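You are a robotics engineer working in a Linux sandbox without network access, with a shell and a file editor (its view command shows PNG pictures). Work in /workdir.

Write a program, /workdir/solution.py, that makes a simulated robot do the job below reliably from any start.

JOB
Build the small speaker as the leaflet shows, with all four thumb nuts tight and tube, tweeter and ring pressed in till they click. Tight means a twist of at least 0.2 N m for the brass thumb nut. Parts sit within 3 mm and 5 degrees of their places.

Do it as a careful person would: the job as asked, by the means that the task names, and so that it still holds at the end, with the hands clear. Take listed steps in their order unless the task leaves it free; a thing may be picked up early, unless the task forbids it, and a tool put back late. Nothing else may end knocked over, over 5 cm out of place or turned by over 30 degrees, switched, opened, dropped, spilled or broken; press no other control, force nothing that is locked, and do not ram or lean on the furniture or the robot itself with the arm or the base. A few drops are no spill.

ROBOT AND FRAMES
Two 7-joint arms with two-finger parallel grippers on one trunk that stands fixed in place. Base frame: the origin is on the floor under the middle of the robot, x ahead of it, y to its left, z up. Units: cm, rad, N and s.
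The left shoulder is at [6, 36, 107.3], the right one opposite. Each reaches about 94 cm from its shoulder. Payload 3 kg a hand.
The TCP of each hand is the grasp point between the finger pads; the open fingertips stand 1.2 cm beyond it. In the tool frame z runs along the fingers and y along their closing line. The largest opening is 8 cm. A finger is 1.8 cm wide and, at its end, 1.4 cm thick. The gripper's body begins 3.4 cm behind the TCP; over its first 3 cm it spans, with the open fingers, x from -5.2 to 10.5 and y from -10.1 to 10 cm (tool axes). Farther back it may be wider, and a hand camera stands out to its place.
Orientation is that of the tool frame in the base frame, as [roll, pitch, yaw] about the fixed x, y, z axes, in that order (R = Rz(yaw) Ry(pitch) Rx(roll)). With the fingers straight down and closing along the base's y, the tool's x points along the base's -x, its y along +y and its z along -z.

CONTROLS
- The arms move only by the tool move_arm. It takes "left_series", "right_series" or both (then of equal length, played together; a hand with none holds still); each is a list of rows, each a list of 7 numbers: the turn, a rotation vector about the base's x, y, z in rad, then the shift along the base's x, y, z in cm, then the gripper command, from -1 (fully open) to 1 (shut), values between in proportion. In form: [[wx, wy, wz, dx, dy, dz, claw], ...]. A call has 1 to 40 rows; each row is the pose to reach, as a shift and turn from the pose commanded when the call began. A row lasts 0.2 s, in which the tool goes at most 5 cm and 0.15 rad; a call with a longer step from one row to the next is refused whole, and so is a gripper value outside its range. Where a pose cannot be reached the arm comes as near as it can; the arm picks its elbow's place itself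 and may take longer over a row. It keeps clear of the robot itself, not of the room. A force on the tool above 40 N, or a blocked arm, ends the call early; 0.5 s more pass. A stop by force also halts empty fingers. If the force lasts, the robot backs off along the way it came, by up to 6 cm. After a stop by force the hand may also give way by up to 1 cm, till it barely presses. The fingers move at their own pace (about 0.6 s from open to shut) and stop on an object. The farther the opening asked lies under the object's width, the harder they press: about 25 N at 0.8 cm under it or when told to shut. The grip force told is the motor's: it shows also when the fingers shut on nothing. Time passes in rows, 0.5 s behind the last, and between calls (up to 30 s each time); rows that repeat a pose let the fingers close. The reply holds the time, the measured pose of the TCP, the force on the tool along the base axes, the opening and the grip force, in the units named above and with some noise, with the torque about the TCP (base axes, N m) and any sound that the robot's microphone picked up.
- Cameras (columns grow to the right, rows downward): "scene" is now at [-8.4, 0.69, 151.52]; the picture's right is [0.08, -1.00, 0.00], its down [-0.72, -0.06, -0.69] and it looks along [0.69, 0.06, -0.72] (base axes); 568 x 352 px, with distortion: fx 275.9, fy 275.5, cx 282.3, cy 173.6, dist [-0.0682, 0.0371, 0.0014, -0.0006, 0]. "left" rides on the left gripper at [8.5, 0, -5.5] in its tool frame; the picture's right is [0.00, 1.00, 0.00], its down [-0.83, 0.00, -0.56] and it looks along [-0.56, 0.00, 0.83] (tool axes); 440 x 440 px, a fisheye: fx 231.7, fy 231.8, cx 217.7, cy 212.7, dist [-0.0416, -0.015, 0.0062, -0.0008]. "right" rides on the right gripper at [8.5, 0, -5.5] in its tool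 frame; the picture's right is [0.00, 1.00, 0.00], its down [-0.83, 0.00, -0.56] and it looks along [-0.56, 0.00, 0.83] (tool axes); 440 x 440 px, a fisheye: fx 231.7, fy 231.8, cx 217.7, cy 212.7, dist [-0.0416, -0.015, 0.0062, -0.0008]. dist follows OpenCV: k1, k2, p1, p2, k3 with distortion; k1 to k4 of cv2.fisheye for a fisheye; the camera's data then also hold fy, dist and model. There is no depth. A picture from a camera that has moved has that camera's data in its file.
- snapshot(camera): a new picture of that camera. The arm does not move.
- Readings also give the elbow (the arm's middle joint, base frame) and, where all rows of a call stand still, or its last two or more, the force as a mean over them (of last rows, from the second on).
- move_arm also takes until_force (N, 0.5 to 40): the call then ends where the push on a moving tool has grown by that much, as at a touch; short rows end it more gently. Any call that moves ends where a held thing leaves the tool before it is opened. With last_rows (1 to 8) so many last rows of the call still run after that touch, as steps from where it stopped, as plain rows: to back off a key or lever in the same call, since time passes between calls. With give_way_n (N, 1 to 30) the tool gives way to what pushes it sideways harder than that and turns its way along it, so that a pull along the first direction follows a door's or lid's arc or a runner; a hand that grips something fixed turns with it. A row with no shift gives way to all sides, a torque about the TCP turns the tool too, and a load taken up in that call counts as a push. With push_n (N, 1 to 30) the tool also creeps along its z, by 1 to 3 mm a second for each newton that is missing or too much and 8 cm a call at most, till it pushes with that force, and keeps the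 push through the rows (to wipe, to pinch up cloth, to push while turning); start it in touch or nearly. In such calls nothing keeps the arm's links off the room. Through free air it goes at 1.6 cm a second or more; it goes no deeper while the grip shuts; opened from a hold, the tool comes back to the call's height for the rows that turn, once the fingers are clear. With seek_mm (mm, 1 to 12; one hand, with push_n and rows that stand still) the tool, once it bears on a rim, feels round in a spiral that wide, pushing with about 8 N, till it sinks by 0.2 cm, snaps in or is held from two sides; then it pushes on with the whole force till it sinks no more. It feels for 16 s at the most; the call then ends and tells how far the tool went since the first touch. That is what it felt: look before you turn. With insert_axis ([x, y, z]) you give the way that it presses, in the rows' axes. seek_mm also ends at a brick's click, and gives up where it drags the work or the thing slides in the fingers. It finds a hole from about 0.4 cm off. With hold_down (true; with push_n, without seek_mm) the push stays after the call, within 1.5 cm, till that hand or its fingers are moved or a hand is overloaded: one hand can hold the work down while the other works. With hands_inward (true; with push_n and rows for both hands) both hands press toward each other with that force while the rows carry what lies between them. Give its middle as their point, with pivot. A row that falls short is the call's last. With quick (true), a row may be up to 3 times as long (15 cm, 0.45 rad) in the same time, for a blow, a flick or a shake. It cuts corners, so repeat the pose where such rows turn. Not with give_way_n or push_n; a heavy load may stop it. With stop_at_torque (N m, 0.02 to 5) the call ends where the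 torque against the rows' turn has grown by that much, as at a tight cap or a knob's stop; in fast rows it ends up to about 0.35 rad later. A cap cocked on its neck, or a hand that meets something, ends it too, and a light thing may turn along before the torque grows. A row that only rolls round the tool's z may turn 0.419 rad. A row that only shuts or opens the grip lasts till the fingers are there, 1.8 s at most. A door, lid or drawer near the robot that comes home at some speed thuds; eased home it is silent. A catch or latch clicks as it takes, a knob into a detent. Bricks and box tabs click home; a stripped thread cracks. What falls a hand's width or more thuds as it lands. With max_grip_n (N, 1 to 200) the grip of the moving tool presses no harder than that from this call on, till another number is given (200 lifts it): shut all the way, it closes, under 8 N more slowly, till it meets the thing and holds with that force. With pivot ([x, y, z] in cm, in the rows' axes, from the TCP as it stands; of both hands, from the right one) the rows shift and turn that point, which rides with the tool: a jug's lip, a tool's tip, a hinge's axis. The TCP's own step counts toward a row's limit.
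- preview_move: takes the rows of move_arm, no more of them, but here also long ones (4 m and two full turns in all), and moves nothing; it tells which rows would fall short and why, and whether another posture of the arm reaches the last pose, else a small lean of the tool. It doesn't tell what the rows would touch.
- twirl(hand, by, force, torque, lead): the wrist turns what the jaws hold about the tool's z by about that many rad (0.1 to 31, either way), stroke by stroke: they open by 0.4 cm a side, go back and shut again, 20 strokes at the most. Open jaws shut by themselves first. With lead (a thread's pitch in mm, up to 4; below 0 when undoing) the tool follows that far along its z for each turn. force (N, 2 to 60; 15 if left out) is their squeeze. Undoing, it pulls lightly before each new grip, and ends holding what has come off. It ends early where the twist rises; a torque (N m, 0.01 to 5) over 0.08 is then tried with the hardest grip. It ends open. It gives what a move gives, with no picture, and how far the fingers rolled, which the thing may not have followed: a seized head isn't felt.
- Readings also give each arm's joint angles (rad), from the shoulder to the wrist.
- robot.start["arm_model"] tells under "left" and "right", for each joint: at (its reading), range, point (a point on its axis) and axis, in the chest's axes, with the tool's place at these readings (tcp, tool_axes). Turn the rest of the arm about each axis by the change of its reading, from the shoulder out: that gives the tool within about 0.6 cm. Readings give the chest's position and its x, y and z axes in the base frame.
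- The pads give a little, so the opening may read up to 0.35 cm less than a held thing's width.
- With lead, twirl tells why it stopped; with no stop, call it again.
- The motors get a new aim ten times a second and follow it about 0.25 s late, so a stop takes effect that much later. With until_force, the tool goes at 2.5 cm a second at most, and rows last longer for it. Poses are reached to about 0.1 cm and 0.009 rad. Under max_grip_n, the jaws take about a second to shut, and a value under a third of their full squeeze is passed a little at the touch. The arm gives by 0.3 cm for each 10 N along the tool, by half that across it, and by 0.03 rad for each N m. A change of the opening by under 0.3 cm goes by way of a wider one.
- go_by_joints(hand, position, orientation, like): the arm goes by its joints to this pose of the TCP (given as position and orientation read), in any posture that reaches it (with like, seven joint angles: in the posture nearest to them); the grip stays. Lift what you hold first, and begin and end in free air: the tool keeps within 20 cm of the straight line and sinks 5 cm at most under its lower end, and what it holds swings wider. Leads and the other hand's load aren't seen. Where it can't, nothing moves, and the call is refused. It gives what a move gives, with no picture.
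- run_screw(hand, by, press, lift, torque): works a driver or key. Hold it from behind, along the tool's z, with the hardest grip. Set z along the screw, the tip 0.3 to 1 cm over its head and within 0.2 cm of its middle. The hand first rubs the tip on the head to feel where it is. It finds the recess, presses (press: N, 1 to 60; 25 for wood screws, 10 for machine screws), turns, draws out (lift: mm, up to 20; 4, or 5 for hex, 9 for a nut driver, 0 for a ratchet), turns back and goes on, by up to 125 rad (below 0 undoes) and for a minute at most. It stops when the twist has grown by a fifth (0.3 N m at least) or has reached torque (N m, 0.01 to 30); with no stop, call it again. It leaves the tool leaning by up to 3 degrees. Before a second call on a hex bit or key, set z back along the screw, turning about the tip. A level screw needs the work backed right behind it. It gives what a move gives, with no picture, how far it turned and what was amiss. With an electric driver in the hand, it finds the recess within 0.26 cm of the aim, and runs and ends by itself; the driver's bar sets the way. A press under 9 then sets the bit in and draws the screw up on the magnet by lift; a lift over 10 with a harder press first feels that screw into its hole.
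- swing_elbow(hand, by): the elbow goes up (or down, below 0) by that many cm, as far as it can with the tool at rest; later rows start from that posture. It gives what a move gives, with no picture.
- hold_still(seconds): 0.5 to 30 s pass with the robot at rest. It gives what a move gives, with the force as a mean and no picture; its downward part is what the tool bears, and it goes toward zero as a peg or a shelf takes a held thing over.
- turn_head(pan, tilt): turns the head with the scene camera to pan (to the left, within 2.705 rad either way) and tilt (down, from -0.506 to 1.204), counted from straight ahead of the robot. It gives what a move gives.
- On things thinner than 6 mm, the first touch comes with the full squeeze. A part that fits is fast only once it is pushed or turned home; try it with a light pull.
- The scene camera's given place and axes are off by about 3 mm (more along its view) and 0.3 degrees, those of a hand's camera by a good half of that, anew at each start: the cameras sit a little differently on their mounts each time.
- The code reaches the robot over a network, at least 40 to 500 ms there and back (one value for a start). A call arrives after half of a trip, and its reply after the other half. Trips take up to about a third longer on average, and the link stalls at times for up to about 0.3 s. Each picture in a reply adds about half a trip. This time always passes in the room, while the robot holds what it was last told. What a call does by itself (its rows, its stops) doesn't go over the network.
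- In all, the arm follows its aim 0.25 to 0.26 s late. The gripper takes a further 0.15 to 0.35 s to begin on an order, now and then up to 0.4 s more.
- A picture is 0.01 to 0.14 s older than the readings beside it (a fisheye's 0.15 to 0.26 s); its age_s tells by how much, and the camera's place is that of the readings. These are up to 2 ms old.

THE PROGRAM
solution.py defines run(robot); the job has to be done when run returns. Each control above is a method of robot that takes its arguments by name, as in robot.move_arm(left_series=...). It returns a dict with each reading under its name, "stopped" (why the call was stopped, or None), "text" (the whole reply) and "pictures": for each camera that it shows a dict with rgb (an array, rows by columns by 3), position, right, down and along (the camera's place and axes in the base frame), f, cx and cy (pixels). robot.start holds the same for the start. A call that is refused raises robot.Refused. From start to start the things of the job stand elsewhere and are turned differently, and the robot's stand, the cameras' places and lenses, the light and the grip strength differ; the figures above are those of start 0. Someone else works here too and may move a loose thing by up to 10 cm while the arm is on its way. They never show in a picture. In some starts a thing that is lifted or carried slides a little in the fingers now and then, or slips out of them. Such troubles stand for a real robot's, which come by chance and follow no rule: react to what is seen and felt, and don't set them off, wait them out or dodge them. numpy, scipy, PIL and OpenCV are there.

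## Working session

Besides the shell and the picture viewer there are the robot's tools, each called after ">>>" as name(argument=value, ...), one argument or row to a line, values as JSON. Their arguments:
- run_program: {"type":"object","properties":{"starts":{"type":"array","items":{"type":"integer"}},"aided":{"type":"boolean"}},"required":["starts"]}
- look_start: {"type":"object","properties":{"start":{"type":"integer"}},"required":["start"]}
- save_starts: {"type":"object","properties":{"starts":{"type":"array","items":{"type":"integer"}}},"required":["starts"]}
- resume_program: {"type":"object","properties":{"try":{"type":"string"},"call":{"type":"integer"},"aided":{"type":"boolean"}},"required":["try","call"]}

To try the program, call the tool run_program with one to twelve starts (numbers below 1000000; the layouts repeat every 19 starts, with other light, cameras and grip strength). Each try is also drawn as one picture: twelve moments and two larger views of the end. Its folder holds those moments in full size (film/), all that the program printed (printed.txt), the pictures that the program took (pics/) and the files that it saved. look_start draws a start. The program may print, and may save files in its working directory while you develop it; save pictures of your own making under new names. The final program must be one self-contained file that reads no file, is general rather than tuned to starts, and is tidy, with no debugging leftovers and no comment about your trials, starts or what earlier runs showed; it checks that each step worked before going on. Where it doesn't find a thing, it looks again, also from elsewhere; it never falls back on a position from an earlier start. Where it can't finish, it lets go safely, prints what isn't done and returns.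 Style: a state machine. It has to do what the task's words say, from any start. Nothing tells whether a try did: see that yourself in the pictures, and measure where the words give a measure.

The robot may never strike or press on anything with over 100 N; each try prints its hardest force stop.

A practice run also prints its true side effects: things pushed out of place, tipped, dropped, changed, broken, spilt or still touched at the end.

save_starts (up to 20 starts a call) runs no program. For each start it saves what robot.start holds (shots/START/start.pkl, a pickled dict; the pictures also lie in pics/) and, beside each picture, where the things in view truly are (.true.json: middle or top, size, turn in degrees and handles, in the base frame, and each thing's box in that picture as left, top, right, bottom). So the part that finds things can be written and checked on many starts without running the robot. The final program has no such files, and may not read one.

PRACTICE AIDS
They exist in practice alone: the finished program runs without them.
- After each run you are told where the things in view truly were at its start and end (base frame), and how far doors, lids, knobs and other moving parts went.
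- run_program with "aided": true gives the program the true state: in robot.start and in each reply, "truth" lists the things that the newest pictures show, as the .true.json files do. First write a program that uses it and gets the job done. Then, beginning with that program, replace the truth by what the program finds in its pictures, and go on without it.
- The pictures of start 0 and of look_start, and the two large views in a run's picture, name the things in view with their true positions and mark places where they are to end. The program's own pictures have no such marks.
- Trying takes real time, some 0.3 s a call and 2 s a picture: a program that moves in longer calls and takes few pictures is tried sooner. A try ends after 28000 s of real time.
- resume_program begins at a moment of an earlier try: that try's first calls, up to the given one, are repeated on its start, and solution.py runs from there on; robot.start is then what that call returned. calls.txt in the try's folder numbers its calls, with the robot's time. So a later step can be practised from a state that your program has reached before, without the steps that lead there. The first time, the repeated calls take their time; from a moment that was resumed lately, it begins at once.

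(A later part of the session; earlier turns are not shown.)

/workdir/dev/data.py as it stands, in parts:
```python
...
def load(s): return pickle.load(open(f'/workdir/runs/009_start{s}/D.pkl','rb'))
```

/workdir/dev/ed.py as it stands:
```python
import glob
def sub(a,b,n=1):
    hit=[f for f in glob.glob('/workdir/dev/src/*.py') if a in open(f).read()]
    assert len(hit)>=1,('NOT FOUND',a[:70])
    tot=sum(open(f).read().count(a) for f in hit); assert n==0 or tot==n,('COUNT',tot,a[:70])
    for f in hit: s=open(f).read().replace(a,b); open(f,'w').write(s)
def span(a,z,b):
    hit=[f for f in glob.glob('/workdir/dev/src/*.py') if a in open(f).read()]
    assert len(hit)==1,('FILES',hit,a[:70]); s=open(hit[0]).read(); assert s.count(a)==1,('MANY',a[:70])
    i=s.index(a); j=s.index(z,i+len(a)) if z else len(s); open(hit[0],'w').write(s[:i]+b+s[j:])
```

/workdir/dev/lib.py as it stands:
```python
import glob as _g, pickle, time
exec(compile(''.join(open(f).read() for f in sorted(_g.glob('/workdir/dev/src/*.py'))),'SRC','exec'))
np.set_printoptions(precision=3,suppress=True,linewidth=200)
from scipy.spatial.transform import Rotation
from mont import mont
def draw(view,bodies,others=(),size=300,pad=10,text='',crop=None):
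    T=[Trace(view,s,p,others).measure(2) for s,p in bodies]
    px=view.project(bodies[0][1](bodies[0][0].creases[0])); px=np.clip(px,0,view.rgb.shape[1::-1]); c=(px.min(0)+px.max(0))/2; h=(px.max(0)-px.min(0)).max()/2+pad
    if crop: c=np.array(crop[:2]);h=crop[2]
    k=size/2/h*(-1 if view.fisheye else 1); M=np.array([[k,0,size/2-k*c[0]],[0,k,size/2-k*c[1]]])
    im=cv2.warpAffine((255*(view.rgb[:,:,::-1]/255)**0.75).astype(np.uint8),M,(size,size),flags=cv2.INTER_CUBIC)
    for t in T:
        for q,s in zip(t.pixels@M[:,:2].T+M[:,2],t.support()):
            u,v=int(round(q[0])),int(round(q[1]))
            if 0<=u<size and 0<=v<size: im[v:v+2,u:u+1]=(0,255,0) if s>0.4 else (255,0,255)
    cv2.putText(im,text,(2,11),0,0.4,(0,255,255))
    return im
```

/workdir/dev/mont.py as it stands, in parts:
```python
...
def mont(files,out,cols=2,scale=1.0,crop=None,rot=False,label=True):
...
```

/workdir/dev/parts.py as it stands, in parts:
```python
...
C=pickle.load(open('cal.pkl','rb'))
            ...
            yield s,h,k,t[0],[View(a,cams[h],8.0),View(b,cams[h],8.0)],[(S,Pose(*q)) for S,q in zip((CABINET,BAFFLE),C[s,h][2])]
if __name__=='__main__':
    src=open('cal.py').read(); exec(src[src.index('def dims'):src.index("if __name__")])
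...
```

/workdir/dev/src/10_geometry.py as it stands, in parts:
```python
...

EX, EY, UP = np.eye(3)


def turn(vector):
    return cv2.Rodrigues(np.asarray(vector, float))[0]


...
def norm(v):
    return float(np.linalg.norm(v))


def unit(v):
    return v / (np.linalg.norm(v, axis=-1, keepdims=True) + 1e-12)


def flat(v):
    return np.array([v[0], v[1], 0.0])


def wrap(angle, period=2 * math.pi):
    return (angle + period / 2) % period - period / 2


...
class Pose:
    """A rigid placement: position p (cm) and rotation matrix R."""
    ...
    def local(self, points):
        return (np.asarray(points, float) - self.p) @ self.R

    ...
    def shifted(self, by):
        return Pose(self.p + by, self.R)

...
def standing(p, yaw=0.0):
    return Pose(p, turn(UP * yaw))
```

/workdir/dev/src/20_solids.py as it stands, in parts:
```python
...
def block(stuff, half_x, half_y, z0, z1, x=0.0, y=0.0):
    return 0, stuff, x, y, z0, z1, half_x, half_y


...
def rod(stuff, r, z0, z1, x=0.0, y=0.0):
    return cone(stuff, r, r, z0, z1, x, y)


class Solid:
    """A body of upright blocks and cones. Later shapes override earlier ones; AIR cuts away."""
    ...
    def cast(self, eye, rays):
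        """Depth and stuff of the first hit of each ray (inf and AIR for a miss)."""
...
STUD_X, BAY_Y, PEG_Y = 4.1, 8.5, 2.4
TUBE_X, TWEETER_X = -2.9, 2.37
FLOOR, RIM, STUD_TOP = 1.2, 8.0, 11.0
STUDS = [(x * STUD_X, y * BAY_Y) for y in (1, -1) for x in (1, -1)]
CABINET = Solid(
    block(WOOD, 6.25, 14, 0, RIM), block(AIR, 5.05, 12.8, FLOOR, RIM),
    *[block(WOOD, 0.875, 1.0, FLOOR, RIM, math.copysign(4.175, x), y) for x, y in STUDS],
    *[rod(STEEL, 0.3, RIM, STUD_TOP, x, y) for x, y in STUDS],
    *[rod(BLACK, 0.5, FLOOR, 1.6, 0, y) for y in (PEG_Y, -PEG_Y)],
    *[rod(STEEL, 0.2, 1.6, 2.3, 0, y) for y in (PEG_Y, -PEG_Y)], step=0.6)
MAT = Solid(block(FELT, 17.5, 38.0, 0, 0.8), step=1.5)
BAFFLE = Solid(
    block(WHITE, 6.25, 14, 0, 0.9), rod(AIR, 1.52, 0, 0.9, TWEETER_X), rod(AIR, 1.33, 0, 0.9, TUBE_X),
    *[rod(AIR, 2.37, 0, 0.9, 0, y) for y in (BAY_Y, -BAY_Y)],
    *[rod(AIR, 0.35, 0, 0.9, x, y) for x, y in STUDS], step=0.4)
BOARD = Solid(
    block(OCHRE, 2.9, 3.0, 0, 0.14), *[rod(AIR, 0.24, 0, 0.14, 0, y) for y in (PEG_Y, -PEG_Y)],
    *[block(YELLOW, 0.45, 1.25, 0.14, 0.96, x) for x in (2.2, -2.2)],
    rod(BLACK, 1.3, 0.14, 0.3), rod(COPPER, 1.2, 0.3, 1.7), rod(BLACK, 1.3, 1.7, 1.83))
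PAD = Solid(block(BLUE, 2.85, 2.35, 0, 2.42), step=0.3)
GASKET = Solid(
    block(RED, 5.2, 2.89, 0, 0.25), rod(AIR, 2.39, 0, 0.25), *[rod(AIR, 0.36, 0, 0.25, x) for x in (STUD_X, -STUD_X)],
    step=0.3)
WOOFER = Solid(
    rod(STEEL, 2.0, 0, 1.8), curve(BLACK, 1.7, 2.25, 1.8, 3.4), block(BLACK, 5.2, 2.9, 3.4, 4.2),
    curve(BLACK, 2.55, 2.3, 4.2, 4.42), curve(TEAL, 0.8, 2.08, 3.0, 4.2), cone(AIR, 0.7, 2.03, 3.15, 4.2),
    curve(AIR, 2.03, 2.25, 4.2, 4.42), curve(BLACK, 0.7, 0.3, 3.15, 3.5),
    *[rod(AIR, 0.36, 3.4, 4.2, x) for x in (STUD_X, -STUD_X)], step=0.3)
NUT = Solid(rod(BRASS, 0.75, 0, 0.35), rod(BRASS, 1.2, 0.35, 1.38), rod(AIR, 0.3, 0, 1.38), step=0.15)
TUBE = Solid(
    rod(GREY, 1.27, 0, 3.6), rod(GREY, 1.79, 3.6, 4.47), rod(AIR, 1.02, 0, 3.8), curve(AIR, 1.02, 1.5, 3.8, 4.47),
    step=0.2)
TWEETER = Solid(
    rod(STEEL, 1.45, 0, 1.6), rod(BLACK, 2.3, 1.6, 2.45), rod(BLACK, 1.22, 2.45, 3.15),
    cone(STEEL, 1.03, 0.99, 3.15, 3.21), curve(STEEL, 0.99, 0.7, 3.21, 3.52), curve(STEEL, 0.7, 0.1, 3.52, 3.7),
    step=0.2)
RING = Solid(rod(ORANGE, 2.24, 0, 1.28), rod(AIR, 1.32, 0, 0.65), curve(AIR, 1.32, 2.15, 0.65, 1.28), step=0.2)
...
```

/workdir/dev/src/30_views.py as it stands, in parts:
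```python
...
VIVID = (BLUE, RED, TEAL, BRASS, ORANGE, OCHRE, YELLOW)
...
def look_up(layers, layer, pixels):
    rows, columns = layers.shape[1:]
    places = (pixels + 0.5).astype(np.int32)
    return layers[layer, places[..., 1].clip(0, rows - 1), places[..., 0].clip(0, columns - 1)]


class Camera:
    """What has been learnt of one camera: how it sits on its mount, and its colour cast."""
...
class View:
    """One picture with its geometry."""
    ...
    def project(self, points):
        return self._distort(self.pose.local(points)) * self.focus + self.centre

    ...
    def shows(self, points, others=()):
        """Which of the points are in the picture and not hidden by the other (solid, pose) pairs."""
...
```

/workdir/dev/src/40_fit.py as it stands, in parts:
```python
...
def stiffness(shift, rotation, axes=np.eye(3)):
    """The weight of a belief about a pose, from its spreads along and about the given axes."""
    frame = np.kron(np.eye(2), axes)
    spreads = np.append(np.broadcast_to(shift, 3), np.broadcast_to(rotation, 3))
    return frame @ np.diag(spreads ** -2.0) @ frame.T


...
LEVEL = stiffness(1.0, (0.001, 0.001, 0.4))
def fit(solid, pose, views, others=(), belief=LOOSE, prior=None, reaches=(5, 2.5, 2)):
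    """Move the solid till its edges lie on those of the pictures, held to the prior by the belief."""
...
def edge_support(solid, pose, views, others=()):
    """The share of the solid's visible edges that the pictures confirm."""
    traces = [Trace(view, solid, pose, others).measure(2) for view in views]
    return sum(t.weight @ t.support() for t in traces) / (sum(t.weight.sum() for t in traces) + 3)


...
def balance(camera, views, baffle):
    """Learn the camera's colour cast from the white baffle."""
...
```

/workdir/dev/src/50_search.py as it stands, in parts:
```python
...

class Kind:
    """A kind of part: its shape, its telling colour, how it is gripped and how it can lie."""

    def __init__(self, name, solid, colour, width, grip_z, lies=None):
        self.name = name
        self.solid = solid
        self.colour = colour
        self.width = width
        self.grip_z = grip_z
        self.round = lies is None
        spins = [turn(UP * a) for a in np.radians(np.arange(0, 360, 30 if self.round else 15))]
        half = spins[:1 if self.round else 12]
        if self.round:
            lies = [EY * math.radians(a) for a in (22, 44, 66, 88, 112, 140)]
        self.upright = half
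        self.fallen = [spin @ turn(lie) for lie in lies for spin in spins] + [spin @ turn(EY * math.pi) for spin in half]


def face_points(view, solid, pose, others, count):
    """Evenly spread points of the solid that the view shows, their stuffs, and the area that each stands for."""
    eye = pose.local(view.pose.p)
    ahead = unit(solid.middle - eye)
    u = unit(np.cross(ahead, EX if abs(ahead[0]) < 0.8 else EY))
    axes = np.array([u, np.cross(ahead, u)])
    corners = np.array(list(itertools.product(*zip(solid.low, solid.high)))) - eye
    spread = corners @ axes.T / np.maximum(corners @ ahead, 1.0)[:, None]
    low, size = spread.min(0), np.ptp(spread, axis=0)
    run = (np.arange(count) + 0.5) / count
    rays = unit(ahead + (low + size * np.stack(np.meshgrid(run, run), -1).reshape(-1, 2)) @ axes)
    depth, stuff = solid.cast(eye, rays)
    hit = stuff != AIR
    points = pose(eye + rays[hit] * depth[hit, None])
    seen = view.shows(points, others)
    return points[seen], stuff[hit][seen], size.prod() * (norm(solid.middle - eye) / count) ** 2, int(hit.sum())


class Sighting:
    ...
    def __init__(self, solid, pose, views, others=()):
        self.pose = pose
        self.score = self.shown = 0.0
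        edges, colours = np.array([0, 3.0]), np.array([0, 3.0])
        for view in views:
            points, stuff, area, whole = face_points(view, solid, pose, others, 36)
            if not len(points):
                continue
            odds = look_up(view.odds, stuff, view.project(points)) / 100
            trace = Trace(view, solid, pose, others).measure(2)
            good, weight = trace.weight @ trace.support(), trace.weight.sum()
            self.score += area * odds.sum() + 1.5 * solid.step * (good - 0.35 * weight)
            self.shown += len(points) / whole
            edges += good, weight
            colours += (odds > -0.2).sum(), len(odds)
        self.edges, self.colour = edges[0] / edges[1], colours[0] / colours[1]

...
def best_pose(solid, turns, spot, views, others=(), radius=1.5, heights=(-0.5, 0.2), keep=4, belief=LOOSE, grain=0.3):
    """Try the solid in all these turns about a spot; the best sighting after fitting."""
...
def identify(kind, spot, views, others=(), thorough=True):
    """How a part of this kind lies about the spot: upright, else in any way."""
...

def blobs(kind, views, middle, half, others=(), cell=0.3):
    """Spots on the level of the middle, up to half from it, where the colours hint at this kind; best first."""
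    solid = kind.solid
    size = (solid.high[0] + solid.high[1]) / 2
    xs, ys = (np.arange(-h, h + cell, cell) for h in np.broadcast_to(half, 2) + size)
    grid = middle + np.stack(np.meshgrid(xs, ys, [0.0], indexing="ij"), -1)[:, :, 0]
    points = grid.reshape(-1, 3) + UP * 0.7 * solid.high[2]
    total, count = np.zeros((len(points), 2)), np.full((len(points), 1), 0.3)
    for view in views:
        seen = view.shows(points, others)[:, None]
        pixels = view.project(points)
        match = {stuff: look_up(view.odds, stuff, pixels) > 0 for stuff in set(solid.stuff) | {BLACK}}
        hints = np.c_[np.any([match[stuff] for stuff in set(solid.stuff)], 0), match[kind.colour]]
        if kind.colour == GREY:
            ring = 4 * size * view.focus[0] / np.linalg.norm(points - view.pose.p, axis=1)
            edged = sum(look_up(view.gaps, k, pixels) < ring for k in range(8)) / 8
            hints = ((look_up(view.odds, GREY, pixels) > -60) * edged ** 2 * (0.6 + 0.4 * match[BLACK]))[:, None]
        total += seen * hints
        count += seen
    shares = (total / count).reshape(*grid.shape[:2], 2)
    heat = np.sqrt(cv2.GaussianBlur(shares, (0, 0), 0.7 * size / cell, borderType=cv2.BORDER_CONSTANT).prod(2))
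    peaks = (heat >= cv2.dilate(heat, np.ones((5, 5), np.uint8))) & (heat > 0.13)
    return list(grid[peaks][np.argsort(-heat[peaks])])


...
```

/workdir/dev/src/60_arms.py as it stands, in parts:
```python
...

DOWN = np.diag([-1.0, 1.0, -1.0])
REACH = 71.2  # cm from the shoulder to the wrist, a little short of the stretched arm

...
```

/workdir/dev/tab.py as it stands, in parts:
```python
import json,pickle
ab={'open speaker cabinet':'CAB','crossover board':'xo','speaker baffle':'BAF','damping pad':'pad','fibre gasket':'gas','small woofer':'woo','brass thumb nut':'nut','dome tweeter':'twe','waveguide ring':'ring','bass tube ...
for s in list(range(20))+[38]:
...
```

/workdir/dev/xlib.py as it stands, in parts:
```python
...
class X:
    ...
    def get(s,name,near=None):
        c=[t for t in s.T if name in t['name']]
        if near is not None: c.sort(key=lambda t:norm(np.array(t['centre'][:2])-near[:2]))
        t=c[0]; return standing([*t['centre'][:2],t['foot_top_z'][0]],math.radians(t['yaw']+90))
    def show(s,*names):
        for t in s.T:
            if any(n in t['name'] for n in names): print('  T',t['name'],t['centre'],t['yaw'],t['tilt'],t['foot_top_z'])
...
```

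View /tmp/m.png

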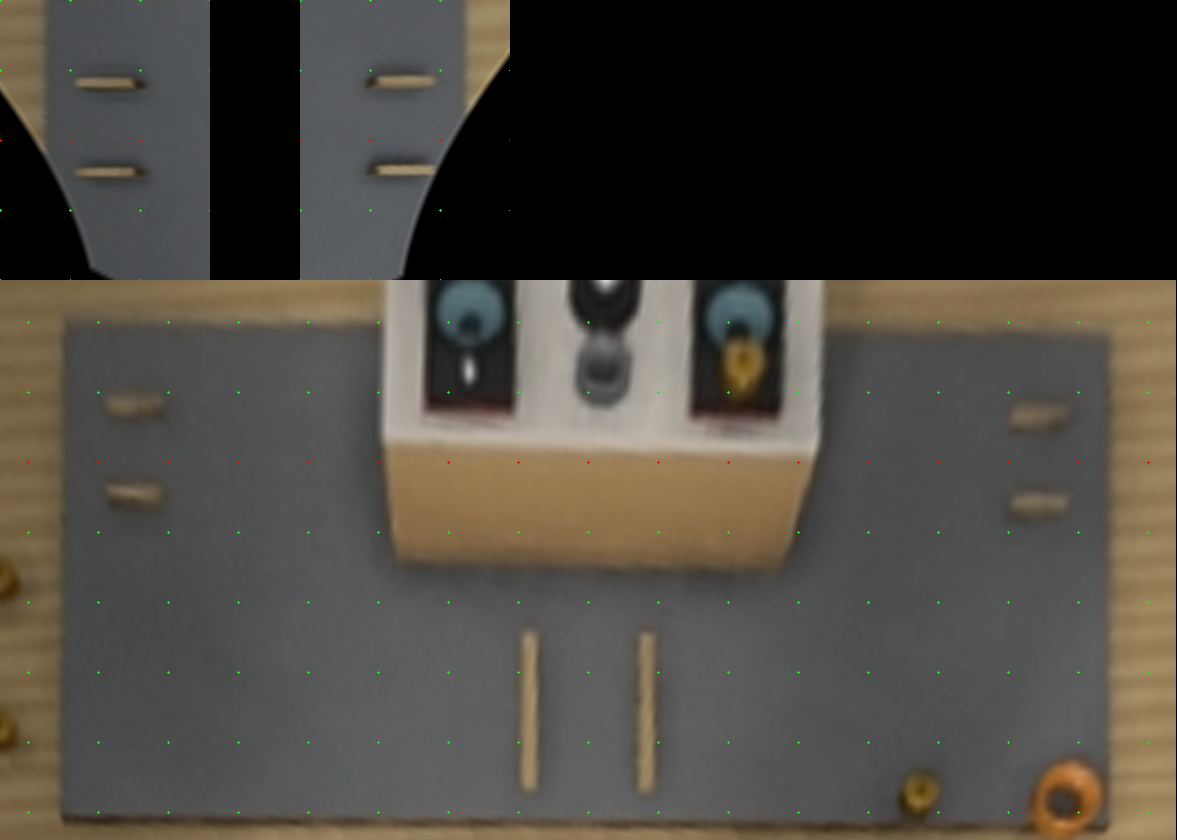

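```bash
cd /workdir/dev
python - <<'E'
from ed import *
sub('''MAT = Solid(block(FELT, 17.5, 38.0, 0, 0.8), step=1.5)
''','''MAT = Solid(
    block(FELT, 17.6, 38.0, -0.8, 0), *[block(WOOD, 5.65, 0.5, 0, 0.7, -10.2, y) for y in (4.2, -4.2)],
    *[block(WOOD, 0.35, 2.0, 0, 0.7, x, y) for x in (5.15, 11.45) for y in (32.5, -32.5)], step=1.2)
''')
span('class Kind:','def face_points','''class Kind:
    """A kind of part: its shape, its telling colour, how it is gripped and how it can lie."""

    def __init__(self, name, solid, colour, width, grip_z, lies=None, entry=0.0, period=math.pi):
        self.name = name
        self.solid = solid
        self.colour = colour
        self.width = width
        self.grip = Pose(UP * grip_z, DOWN)
        self.entry = entry
        self.period = period
        self.round = lies is None
        spins = [turn(UP * a) for a in np.radians(np.arange(0, 360, 30 if self.round else 15))]
        self.upright = spins[:1 if self.round else round(12 * period / math.pi)]
        if self.round:
            lies = [EY * math.radians(a) for a in (22, 44, 66, 88, 112, 145)]
        self.fallen = [spin @ turn(lie) for lie in lies for spin in spins]
        if colour not in (RED, BLUE, WHITE):
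            self.fallen += [spin @ turn(EY * math.pi) for spin in self.upright]


''')
sub('''EX, EY, UP = np.eye(3)
''','''EX, EY, UP = np.eye(3)
DOWN = np.diag([-1.0, 1.0, -1.0])
QUARTER = math.pi / 2
''')
sub('''DOWN = np.diag([-1.0, 1.0, -1.0])
REACH''','REACH')
span('def blobs(','','''def blobs(kind, views, grid, others=()):
    """The points of a grid on the ground where the pictures hint at this kind; best first."""
    solid = kind.solid
    size = (solid.high[0] + solid.high[1]) / 2
    points = grid.reshape(-1, 3) + UP * (0.4 if kind.colour == GREY else 0.7) * solid.high[2]
    total, count = np.zeros((len(points), 2)), np.full((len(points), 1), 0.3)
    for view in views:
        seen = view.shows(points, others) & (np.linalg.norm(points - view.pose.p, axis=1) < 50)
        pixels = view.project(points[seen])
        if kind.colour == GREY:
            near = 4 * size * view.focus[0] / np.linalg.norm(points[seen] - view.pose.p, axis=1)
            edged = sum(look_up(view.gaps, k, pixels) < near for k in range(8)) / 8
            total[seen] += ((look_up(view.odds, GREY, pixels) > -60) * edged ** 2)[:, None]
        else:
            match = {stuff: look_up(view.odds, stuff, pixels) > 0 for stuff in set(solid.stuff)}
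            total[seen] += np.c_[np.any(list(match.values()), 0), match[kind.colour]]
        count[seen] += 1
    shares = (total / count).reshape(*grid.shape[:2], 2)
    blur = 0.7 * size / norm(flat(grid[1, 0] - grid[0, 0]))
    heat = np.sqrt(cv2.GaussianBlur(shares, (0, 0), blur, borderType=cv2.BORDER_CONSTANT).prod(2))
    peaks = (heat >= cv2.dilate(heat, np.ones((5, 5), np.uint8))) & (heat > 0.12)
    return list(grid[peaks][np.argsort(-heat[peaks])])


KINDS = {kind.name: kind for kind in (
    Kind("baffle", BAFFLE, WHITE, 2.45, 1.35, [EX * 0.3, EY * 0.15], entry=3.0, period=2 * math.pi),
    Kind("gasket", GASKET, RED, 5.8, 1.1, [EX * 0.5, EY * 0.3, EY * 0.8], entry=2.1),
    Kind("pad", PAD, BLUE, 4.8, 2.9, [EX * QUARTER, EY * QUARTER, EX * 0.6, EY * 0.6], entry=9.8),
    Kind("woofer", WOOFER, BLACK, 5.8, 4.6, [EX * 1.31, EY * 0.82], entry=3.4),
    Kind("ring", RING, ORANGE, 4.5, 1.5, entry=1.25),
    Kind("board", BOARD, OCHRE, 2.6, 2.2, [EX * 0.8, EY * 0.8, EX * 2.35, EY * 2.6], entry=6.4),
    Kind("tweeter", TWEETER, BLACK, 4.6, 3.05, entry=1.6),
    Kind("nut", NUT, BRASS, 2.45, 1.7, entry=1.2),
    Kind("tube", TUBE, GREY, 3.6, 5.05, entry=3.6),
)}
KINDS["baffle"].grip = standing([-0.36, 0, 0], QUARTER) @ KINDS["baffle"].grip


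''')
E
cat > src/70_bench.py <<'E'
# ---------------------------------------------------------------- what is known of the bench

class Terrain:
    """The heights of the table and of the given bodies, on a grid in the frame of the mat."""

    CELL = 0.25
    HALF = np.array([50.0, 65.0])

    def __init__(self, mat, bodies):
        self.mat = mat
        x, y = np.meshgrid(*(np.arange(-h, h, self.CELL, np.float32) for h in self.HALF), indexing="ij")
        leaflet = np.clip((x - MAT.high[0] - 3.5) * 2, 0, 29) * (abs(y) < 24)
        heights = (mat.p[2] + MAT.low[2] + leaflet).astype(np.float32)
        for solid, pose in [(MAT, mat), *bodies]:
            cells = self._cells(pose(list(itertools.product(*zip(solid.low, solid.high)))))
            patch = tuple(slice(c.min(), c.max() + 1) for c in cells)
            eye = pose(solid.middle) + UP * 500
            rays = unit(mat(np.c_[x[patch].ravel(), y[patch].ravel(), 0 * x[patch].ravel()]) - eye)
            tops = eye[2] + rays[:, 2] * solid.cast(pose.local(eye), rays @ pose.R)[0]
            heights[patch] = np.maximum(heights[patch], tops.reshape(x[patch].shape))
        self.maps = {0: heights}

    def _cells(self, points):
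        places = np.clip(self.mat.local(points)[..., :2] + self.HALF, 0, 2 * self.HALF - self.CELL)
        return tuple(np.moveaxis(np.round(places / self.CELL).astype(int), -1, 0))

    def height(self, points, margin=0.0):
        """The highest ground within the margin of each point; with a margin below 0, the lowest."""
        cells = round(margin / self.CELL)
        if cells not in self.maps:
            disc = cv2.getStructuringElement(cv2.MORPH_ELLIPSE, (2 * abs(cells) + 1,) * 2)
            self.maps[cells] = (cv2.dilate if cells > 0 else cv2.erode)(self.maps[0], disc)
        return self.maps[cells][self._cells(points)]

    def room(self, points, margin):
        return float((points[:, 2] - self.height(points, margin)).min())

    def grid(self, middle, half, cell):
        """Points on the ground about the middle."""
        runs = (np.arange(-h, h + cell / 2, cell) for h in np.broadcast_to(half, 2))
        points = middle + np.stack(np.meshgrid(*runs, [0.0], indexing="ij"), -1)[:, :, 0] @ self.mat.R.T
        points[..., 2] = self.height(points)
        return points


class Part:
    """A loose part; its pose is None while it has not been found."""

    def __init__(self, kind):
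        self.kind = kind
        self.pose = None
        self.last_seen = None


class Step:
    """A step of the leaflet: a kind of part and its place in the cabinet's frame."""

    def __init__(self, name, x, y, z):
        self.kind = KINDS[name]
        self.place = Pose([x, y, z])
        self.done = False
        self.title = " ".join([["right", "left"][y > 0]] * (y != 0) + [["front", "rear"][x > 0]] * (name == "nut") + [name])


def leaflet():
    bays = (BAY_Y, -BAY_Y)
    return [Step("board", 0, 0, 1.6), *[Step("pad", 0, y, FLOOR) for y in bays], Step("baffle", 0, 0, RIM),
            *[Step("gasket", 0, -y, 8.9) for y in bays], *[Step("woofer", 0, y, 5.83) for y in bays],
            *[Step("nut", -x, -y, 10.08) for x, y in STUDS], Step("tube", TUBE_X, 0, 5.3),
            Step("tweeter", TWEETER_X, 0, 7.3), Step("ring", TWEETER_X, 0, 9.82)]


CLOSED_CABINET = Solid(
    *CABINET.shapes[:2], *[(*shape[:4], shape[4] + RIM, shape[5] + RIM, *shape[6:]) for shape in BAFFLE.shapes[:5]],
    *[rod(STEEL, 0.3, RIM, STUD_TOP, x, y) for x, y in STUDS], step=0.4)
ON_GROUND = stiffness((1.0, 1.0, 0.003), (0.0005, 0.0005, 0.3))


class Bench:
    """The mat, the cabinet with what has been fitted, and the loose parts."""

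    def __init__(self):
        self.mat = None
        self.cabinet = None
        self.steps = leaflet()
        self.parts = [Part(step.kind) for step in self.steps]

    def loose(self, name):
        return [part for part in self.parts if part.kind.name == name]

    @property
    def closed(self):
        return not self.loose("baffle")

    @property
    def housing(self):
        return CLOSED_CABINET if self.closed else CABINET

    def bodies(self, *without):
        """(solid, pose) of the housing first, then of the fitted and the loose parts."""
        inside = ("board", "pad", "baffle") if self.closed else ()
        return ([(self.housing, self.cabinet)]
                + [(s.kind.solid, self.cabinet @ s.place) for s in self.steps if s.done and s.kind.name not in inside]
                + [(part.kind.solid, part.pose) for part in self.parts if part.pose and part not in without])

    def terrain(self, *without):
        return Terrain(self.mat, self.bodies(*without))

    def find_from_afar(self, view):
        """Find the baffle by its two large holes, then the cabinet and the mat; False if they don't show."""
        found = []
        grey = view.rgb.min(2)
        for level in range(70, 220, 20):
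            contours, tree = cv2.findContours((grey > level).astype(np.uint8), cv2.RETR_CCOMP, cv2.CHAIN_APPROX_NONE)
            holes = [(cv2.moments(c), tree[0, k, 3]) for k, c in enumerate(contours) if tree[0, k, 3] >= 0]
            holes = [(view.rays([m["m10"] / m["m00"], m["m01"] / m["m00"]]), k) for m, k in holes if 35 < m["m00"] < 500]
            for (a, j), (b, k) in itertools.combinations(holes, 2):
                a, b = a / -a[2], b / -b[2]
                depth = 2 * BAY_Y / norm(a - b)
                if j == k and 40 < depth < 120:
                    middle = view.pose.p + depth * (a + b) / 2 - UP * BAFFLE.high[2]
                    pose = standing(middle, wrap(math.atan2(b[0] - a[0], a[1] - b[1]), math.pi))
                    pose = fit(BAFFLE, pose, [view], belief=LEVEL)
                    found.append((edge_support(BAFFLE, pose, [view]), pose))
        support, baffle = max(found, key=lambda pair: pair[0], default=(0, None))
        if support < 0.45:
            return False
        others = [(BAFFLE, baffle)]
        turns = [baffle.R @ turn(UP * a) for a in (-0.15, 0, 0.15)]
        for solid, behind in ((CABINET, (15, 21)), (MAT, (5, 12))):
            best = max((best_pose(solid, turns, baffle([x, y, solid.low[2] - MAT.high[2]]), [view], others, radius=5,
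                                  heights=(0,), keep=1, belief=ON_GROUND, grain=0.7) for x in behind for y in (-6, 0, 6)),
                       key=lambda sighting: sighting.score)
            if best.edges < 0.3:
                return False
            others.append((solid, best.pose))
        self.loose("baffle")[0].pose, self.cabinet, self.mat = (pose for _, pose in others)
        return True

    def find_parts(self, views, middle, half, kinds):
        """Look in the views for the missing parts of these kinds, up to half from the middle."""
        for kind in kinds:
            missing = [part for part in self.loose(kind.name) if not part.pose]
            if not missing:
                continue
            others = self.bodies()
            found = []
            for spot in blobs(kind, views, self.terrain().grid(middle, half, 0.5), others)[:len(missing) + 3]:
                near = sorted((view for view in views if view.shows(spot[None] + UP, others)[0]),
                              key=lambda view: norm(view.pose.p - spot))
                if near and sum(sighting.good for sighting, _ in found) < len(missing):
                    sighting = identify(kind, spot, near[:3], others, thorough=False)
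                    if sighting.fair and all(norm(sighting.middle - s.middle) > 0.8 * kind.width for s, _ in found):
                        found.append((sighting, sighting.edges + sighting.colour))
            for part, (sighting, _) in zip(missing, sorted(found, key=lambda pair: -pair[1])):
                part.pose = sighting.pose


E
python - <<'E'
from ed import *
sub('''        self.pose = pose
        self.score = self.shown = 0.0''','''        self.pose = pose
        self.middle = pose(solid.middle)
        self.score = self.shown = 0.0''')
E
cat > t_far.py <<'E'
from lib import *; from data import *
L=[]
for s in ST:
    D=load(s); v=View(D[0],Camera()); b=Bench(); t0=time.time(); ok=b.find_from_afar(v)
    T={t['name']:np.array([*t['centre'][:2],t['foot_top_z'][0]]) for t in D[0]['truth']}
    if not ok: print(s,'FAIL'); continue
    c=T['open speaker cabinet']; f=b.loose('baffle')[0].pose
    print(s,f.p-T['speaker baffle'],b.cabinet.p-c,b.mat.p-c,'%.3f %.3f'%(b.cabinet.yaw,b.mat.yaw),'%.2f %.2f %.2f'%(edge_support(BAFFLE,f,[v]),edge_support(CABINET,b.cabinet,[v]),edge_support(MAT,b.mat,[v],b.bodies())),round(time.time()-t0,1))
E
export OMP_NUM_THREADS=1 OPENBLAS_NUM_THREADS=1; python t_far.py
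```

```text
0 [-0.302 -0.005  0.734] [-0.021  0.04   0.735] [-8.031 -0.083  0.736] -0.003 0.003 0.82 0.52 0.50 1.7
20 [0.557 0.871 0.872] [0.956 0.997 0.88 ] [-7.025  0.925  0.881] 0.005 0.007 0.78 0.59 0.54 2.3
41 [0.121 0.572 0.818] [0.376 0.573 0.819] [-7.51   0.678  0.821] -0.010 -0.002 0.83 0.56 0.52 3.0
61 [0.534 0.268 0.657] [0.631 0.338 0.658] [-7.049  0.185  0.658] 0.001 0.005 0.84 0.60 0.52 3.9
81 [0.417 0.582 0.067] [0.595 0.568 0.069] [-7.162  0.535  0.069] 0.009 0.004 0.85 0.62 0.52 3.8
101 [ 1.111 -0.362  0.765] [ 1.47  -0.432  0.768] [-6.542 -0.386  0.768] 0.000 -0.006 0.84 0.61 0.52 4.7
121 [-0.689  0.865  0.283] [-0.386  0.855  0.289] [-8.145  0.861  0.29 ] -0.011 -0.003 0.79 0.58 0.57 5.3
146 [0.588 0.828 0.854] [0.762 0.846 0.855] [-7.203  1.008  0.856] -0.002 0.003 0.83 0.55 0.50 1.9
166 [-0.34   0.88   0.028] [-0.326  0.896  0.028] [-7.897  0.866  0.029] -0.005 -0.003 0.84 0.54 0.51 3.6
182 [-0.069  0.138  0.693] [0.22  0.104 0.698] [-7.582  0.223  0.7  ] 0.001 -0.002 0.80 0.59 0.55 2.5
202 [ 0.048 -0.218  0.43 ] [ 0.456 -0.214  0.43 ] [-7.696 -0.344  0.431] 0.003 -0.003 0.82 0.53 0.52 2.5
217 [0.044 0.25  1.482] [0.494 0.251 1.49 ] [-7.548  0.483  1.493] 0.018 0.013 0.77 0.53 0.51 1.7
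```

```bash
cd /workdir/dev; cat > t_survey.py <<'E'
from parts import *
import sys,resource
half=int(sys.argv[1]); L=[]
for s in ST[half::2]:
    D=load(s); b=Bench(); b.find_from_afar(View(D[0],Camera())); V=[]
    for i,h in enumerate(('left','right')):
        c=Camera(); c.seat=Pose(*C[s,h][:2]); balance(c,[View(p,c,8.0) for p in D if p['tag']=='calib'][5*i:5*i+5],Pose(*C[s,h][2][1]))
        V+=[View(p,c,8.0) for p in D if p['tag']=='survey'][4*i:4*i+4]
    cab=Pose(*C[s,'left'][2][0]); b.mat=b.mat.shifted(cab.p-b.cabinet.p); b.cabinet=cab; b.loose('baffle')[0].pose=Pose(*C[s,'left'][2][1])
    b.mat=fit(MAT,b.mat,V,b.bodies(),ON_GROUND)
    t0=time.process_time(); b.find_parts(V,b.mat.p,(24,49),KINDS.values())
    T={(t['name'],tuple(t['centre'])):t for p in D if p['tag'] in('survey',) for t in p['truth']}.values()
    msg=[]
    for p in b.parts:
        if not p.pose: msg.append('MISS '+p.kind.name); continue
        n='crossover' if p.kind.name=='board' else p.kind.name; m=p.pose(p.kind.solid.middle)
        t=min((t for t in T if n in t['name'].split()),key=lambda t:norm(m-t['centre'])); e=norm(m-t['centre']); dt=math.degrees(p.pose.tilt)-t['tilt']
        if e>0.6 or abs(dt)>20: msg.append('%s %.1f %d(%d)'%(n,e,dt,t['tilt']))
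    print(s,(b.mat.p-cab.p).round(2),round(time.process_time()-t0,1),msg)
print(resource.getrusage(0).ru_maxrss/1e3)
E
export OMP_NUM_THREADS=1 OPENBLAS_NUM_THREADS=1; python t_survey.py 0 & python t_survey.py 1; wait
```

```text
0 [-7.43  0.04  0.  ] 16.7 ['nut 12.6 103(0)', 'nut 10.6 101(0)', 'MISS tweeter']
41 [-7.38  0.    0.  ] 16.4 ['tweeter 24.1 42(0)']
81 [-7.47 -0.15  0.  ] 19.9 ['tube 53.9 -43(82)']
121 [-7.43 -0.08  0.  ] 15.3 ['tube 53.0 57(0)', 'MISS tweeter']
166 [-7.41  0.04  0.  ] 20.7 ['tube 35.6 -41(82)', 'MISS tweeter']
202 [-7.65 -0.03  0.  ] 19.5 ['nut 10.9 83(0)', 'tube 51.3 55(0)', 'MISS tweeter']
256.384
20 [-7.55 -0.02  0.  ] 20.0 ['MISS nut', 'MISS nut', 'tube 89.1 26(0)', 'MISS tweeter']
61 [-7.46 -0.02  0.  ] 18.7 ['nut 12.0 46(0)']
101 [-7.43  0.01  0.  ] 19.8 ['nut 8.4 50(46)']
146 [-7.47 -0.    0.  ] 22.6 ['nut 10.9 57(36)', 'tube 50.0 17(0)', 'MISS tweeter']
182 [-7.42 -0.02  0.  ] 21.8 ['nut 5.1 52(0)', 'MISS nut', 'MISS tweeter']
217 [-7.48 -0.06  0.  ] 20.3 ['MISS nut', 'MISS tweeter']
255.472
```

```bash
cd /workdir/dev; cat > t_dbg.py <<'E'
from parts import *
import sys
def setup(s):
    D=load(s); b=Bench(); b.find_from_afar(View(D[0],Camera())); V=[]
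    for i,h in enumerate(('left','right')):
        c=Camera(); c.seat=Pose(*C[s,h][:2]); balance(c,[View(p,c,8.0) for p in D if p['tag']=='calib'][5*i:5*i+5],Pose(*C[s,h][2][1]))
        V+=[View(p,c,8.0) for p in D if p['tag']=='survey'][4*i:4*i+4]
    cab=Pose(*C[s,'left'][2][0]); b.mat=b.mat.shifted(cab.p-b.cabinet.p); b.cabinet=cab; b.loose('baffle')[0].pose=Pose(*C[s,'left'][2][1])
    b.mat=fit(MAT,b.mat,V,b.bodies(),ON_GROUND)
    T=list({(t['name'],tuple(t['centre'])):t for p in D if p['tag'] in('survey',) for t in p['truth']}.values())
    return b,V,T
if __name__=='__main__':
  L=[]
  for s in map(int,sys.argv[1:]):
    b,V,T=setup(s)
    for kind in KINDS.values():
        if kind.name in('tweeter','nut','tube'):
            O=b.bodies()
            for spot in (blobs(kind,V,b.terrain().grid(b.mat.p,(24,49),0.5),O)+[None]*8)[:7 if kind.name=='nut' else 4 if kind.name=='tube' else 3]:
                if spot is None: L.append(np.zeros((9,9,3),np.uint8)); continue
                near=sorted((v for v in V if v.shows(spot[None]+UP,O)[0]),key=lambda v:norm(v.pose.p-spot))[:3]
                g=identify(kind,spot,near,O,False); d=min(norm(flat(spot-t['centre'])) for t in T if kind.name in t['name'])
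                im=draw(near[0],[(kind.solid,g.pose)],O,170,16,'%s d%.1f %.2f %.2f'%(kind.name[:2],d,g.edges,g.colour)); cv2.putText(im,'%.0f %.1f'%(g.score,g.shown),(2,165),0,0.4,(0,255,255)); L.append(im)
        b.find_parts(V,b.mat.p,(24,49),[kind])
  mont(L,'/tmp/m.png',7)
E
export OMP_NUM_THREADS=1 OPENBLAS_NUM_THREADS=1; python t_dbg.py 20 202 166
```

```text
(no output)
```

View /tmp/m.png

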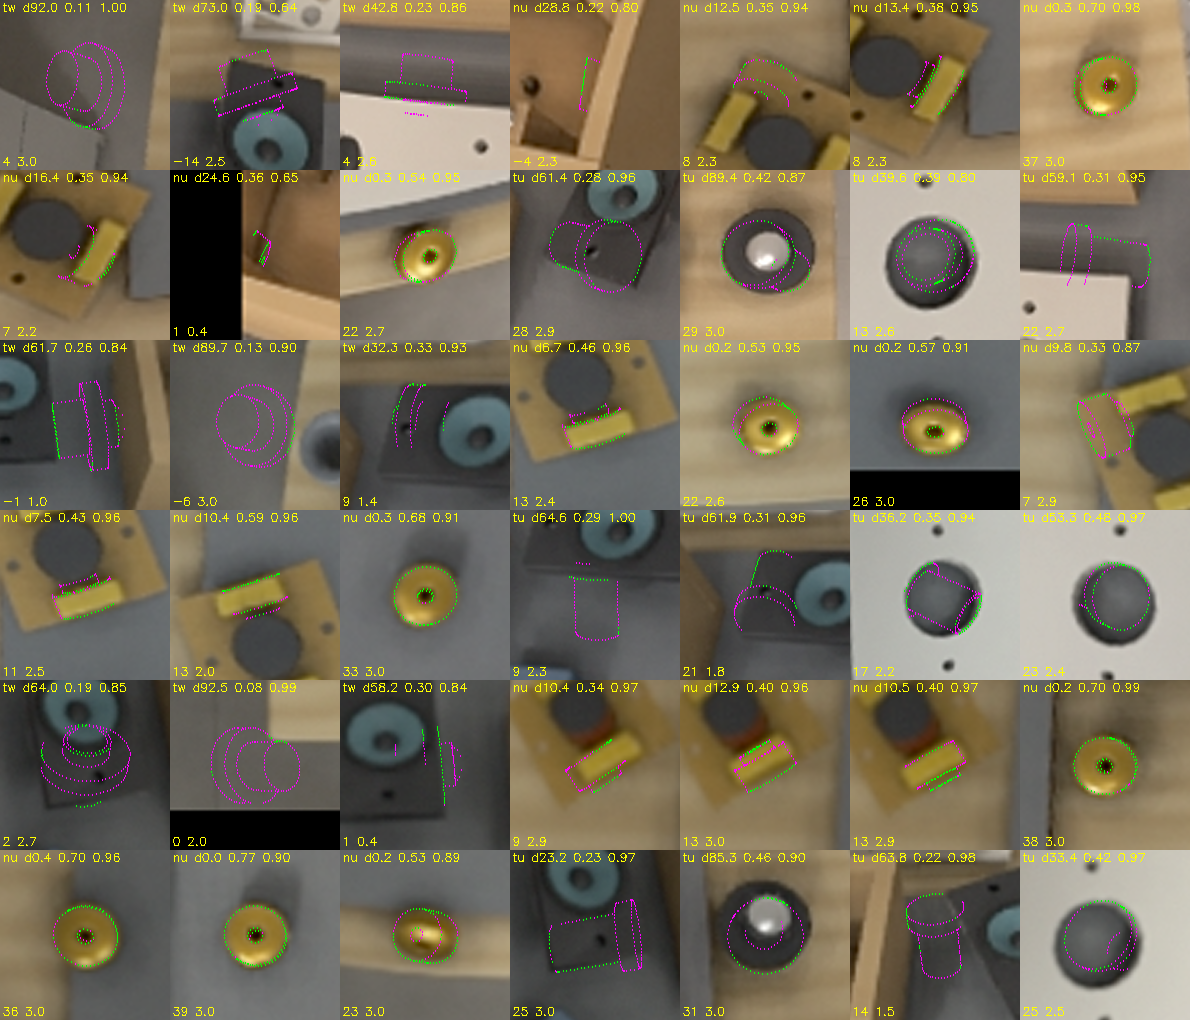

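```bash
cd /workdir/dev; python - <<'E'
from ed import *
span('def blobs(','KINDS = {','''def blobs(kind, views, grid, open_ground, others=()):
    """The points of a grid on the open ground where the pictures hint at this kind; best first."""
    solid = kind.solid
    size = (solid.high[0] + solid.high[1]) / 2
    points = grid.reshape(-1, 3) + UP * 0.7 * solid.high[2]
    total, count = np.zeros((len(points), 2)), np.full((len(points), 1), 0.3)
    for view in views:
        far = np.linalg.norm(points - view.pose.p, axis=1)
        seen = open_ground.ravel() & (far < 45)
        seen[seen] = view.shows(points[seen], others)
        pixels = view.project(points[seen])
        least = -60 if kind.colour == GREY else 0
        match = {stuff: look_up(view.odds, stuff, pixels) > least for stuff in set(solid.stuff) - {AIR}}
        hints = np.c_[np.any(list(match.values()), 0), match[kind.colour]].astype(float)
        if kind.colour not in VIVID:
            near = 4 * size * view.focus[0] / far[seen]
            hints[:, 1] *= (sum(look_up(view.gaps, k, pixels) < near for k in range(8)) / 8) ** 4
        total[seen] += hints
        count[seen] += 1
    shares = (total / count).reshape(*grid.shape[:2], 2)
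    blur = 0.7 * size / norm(flat(grid[1, 0] - grid[0, 0]))
    heat = np.sqrt(cv2.GaussianBlur(shares, (0, 0), blur, borderType=cv2.BORDER_CONSTANT).prod(2))
    peaks = (heat >= cv2.dilate(heat, np.ones((5, 5), np.uint8))) & (heat > 0.12)
    return list(grid[peaks][np.argsort(-heat[peaks])])


''')
span('    def find_parts(','                near = sorted','''    def hints(self, kind, views, middle, half, on_top):
        """Spots worth a closer look: beside the known things or, with on_top, also on the cabinet and the baffle."""
        bodies = self.bodies()
        small = [part.pose for part in self.parts if part.kind.solid is not BAFFLE]
        ground = Terrain(self.mat, [(solid, pose) for solid, pose in bodies if on_top and pose not in small])
        grid = ground.grid(middle, half, 0.5)
        open_ground = np.ones(grid.shape[:2], bool)
        for solid, pose in bodies:
            if not on_top or pose in small or solid is kind.solid:
                open_ground &= (abs(pose.local(grid) - solid.middle) > solid.high - solid.middle + [0.4, 0.4, 2]).any(2)
        return blobs(kind, views, grid, open_ground, bodies)

    def find_parts(self, views, middle, half, kinds, on_top=False):
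        """Look in the views for the missing parts of these kinds, up to half from the middle."""
        for kind in kinds:
            missing = [part for part in self.loose(kind.name) if not part.pose]
            if not missing:
                continue
            others = self.bodies()
            found = []
            for spot in self.hints(kind, views, middle, half, on_top)[:len(missing) + 4]:
''')
s=open('t_dbg.py').read().replace("blobs(kind,V,b.terrain().grid(b.mat.p,(24,49),0.5),O)","b.hints(kind,V,b.mat.p,(24,49),False)"); open('t_dbg.py','w').write(s)
E
export OMP_NUM_THREADS=1 OPENBLAS_NUM_THREADS=1; python t_survey.py 0 & python t_survey.py 1; wait
```

```text
0 [-7.43  0.04  0.  ] 12.5 []
41 [-7.38  0.    0.  ] 12.4 []
81 [-7.47 -0.15  0.  ] 20.0 []
121 [-7.43 -0.08  0.  ] 9.7 []
166 [-7.41  0.04  0.  ] 20.3 []
202 [-7.65 -0.03  0.  ] 14.0 []
256.504
20 [-7.55 -0.02  0.  ] 15.0 ['MISS nut']
61 [-7.46 -0.02  0.  ] 17.6 []
101 [-7.43  0.01  0.  ] 19.1 ['nut 0.1 -21(46)']
146 [-7.47 -0.    0.  ] 19.7 []
182 [-7.42 -0.02  0.  ] 20.4 ['MISS nut']
217 [-7.48 -0.06  0.  ] 21.1 []
254.656
```

```bash
cd /workdir/dev; export OMP_NUM_THREADS=1 OPENBLAS_NUM_THREADS=1; python t_dbg.py 20 182 81
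```

```text
(no output)
```

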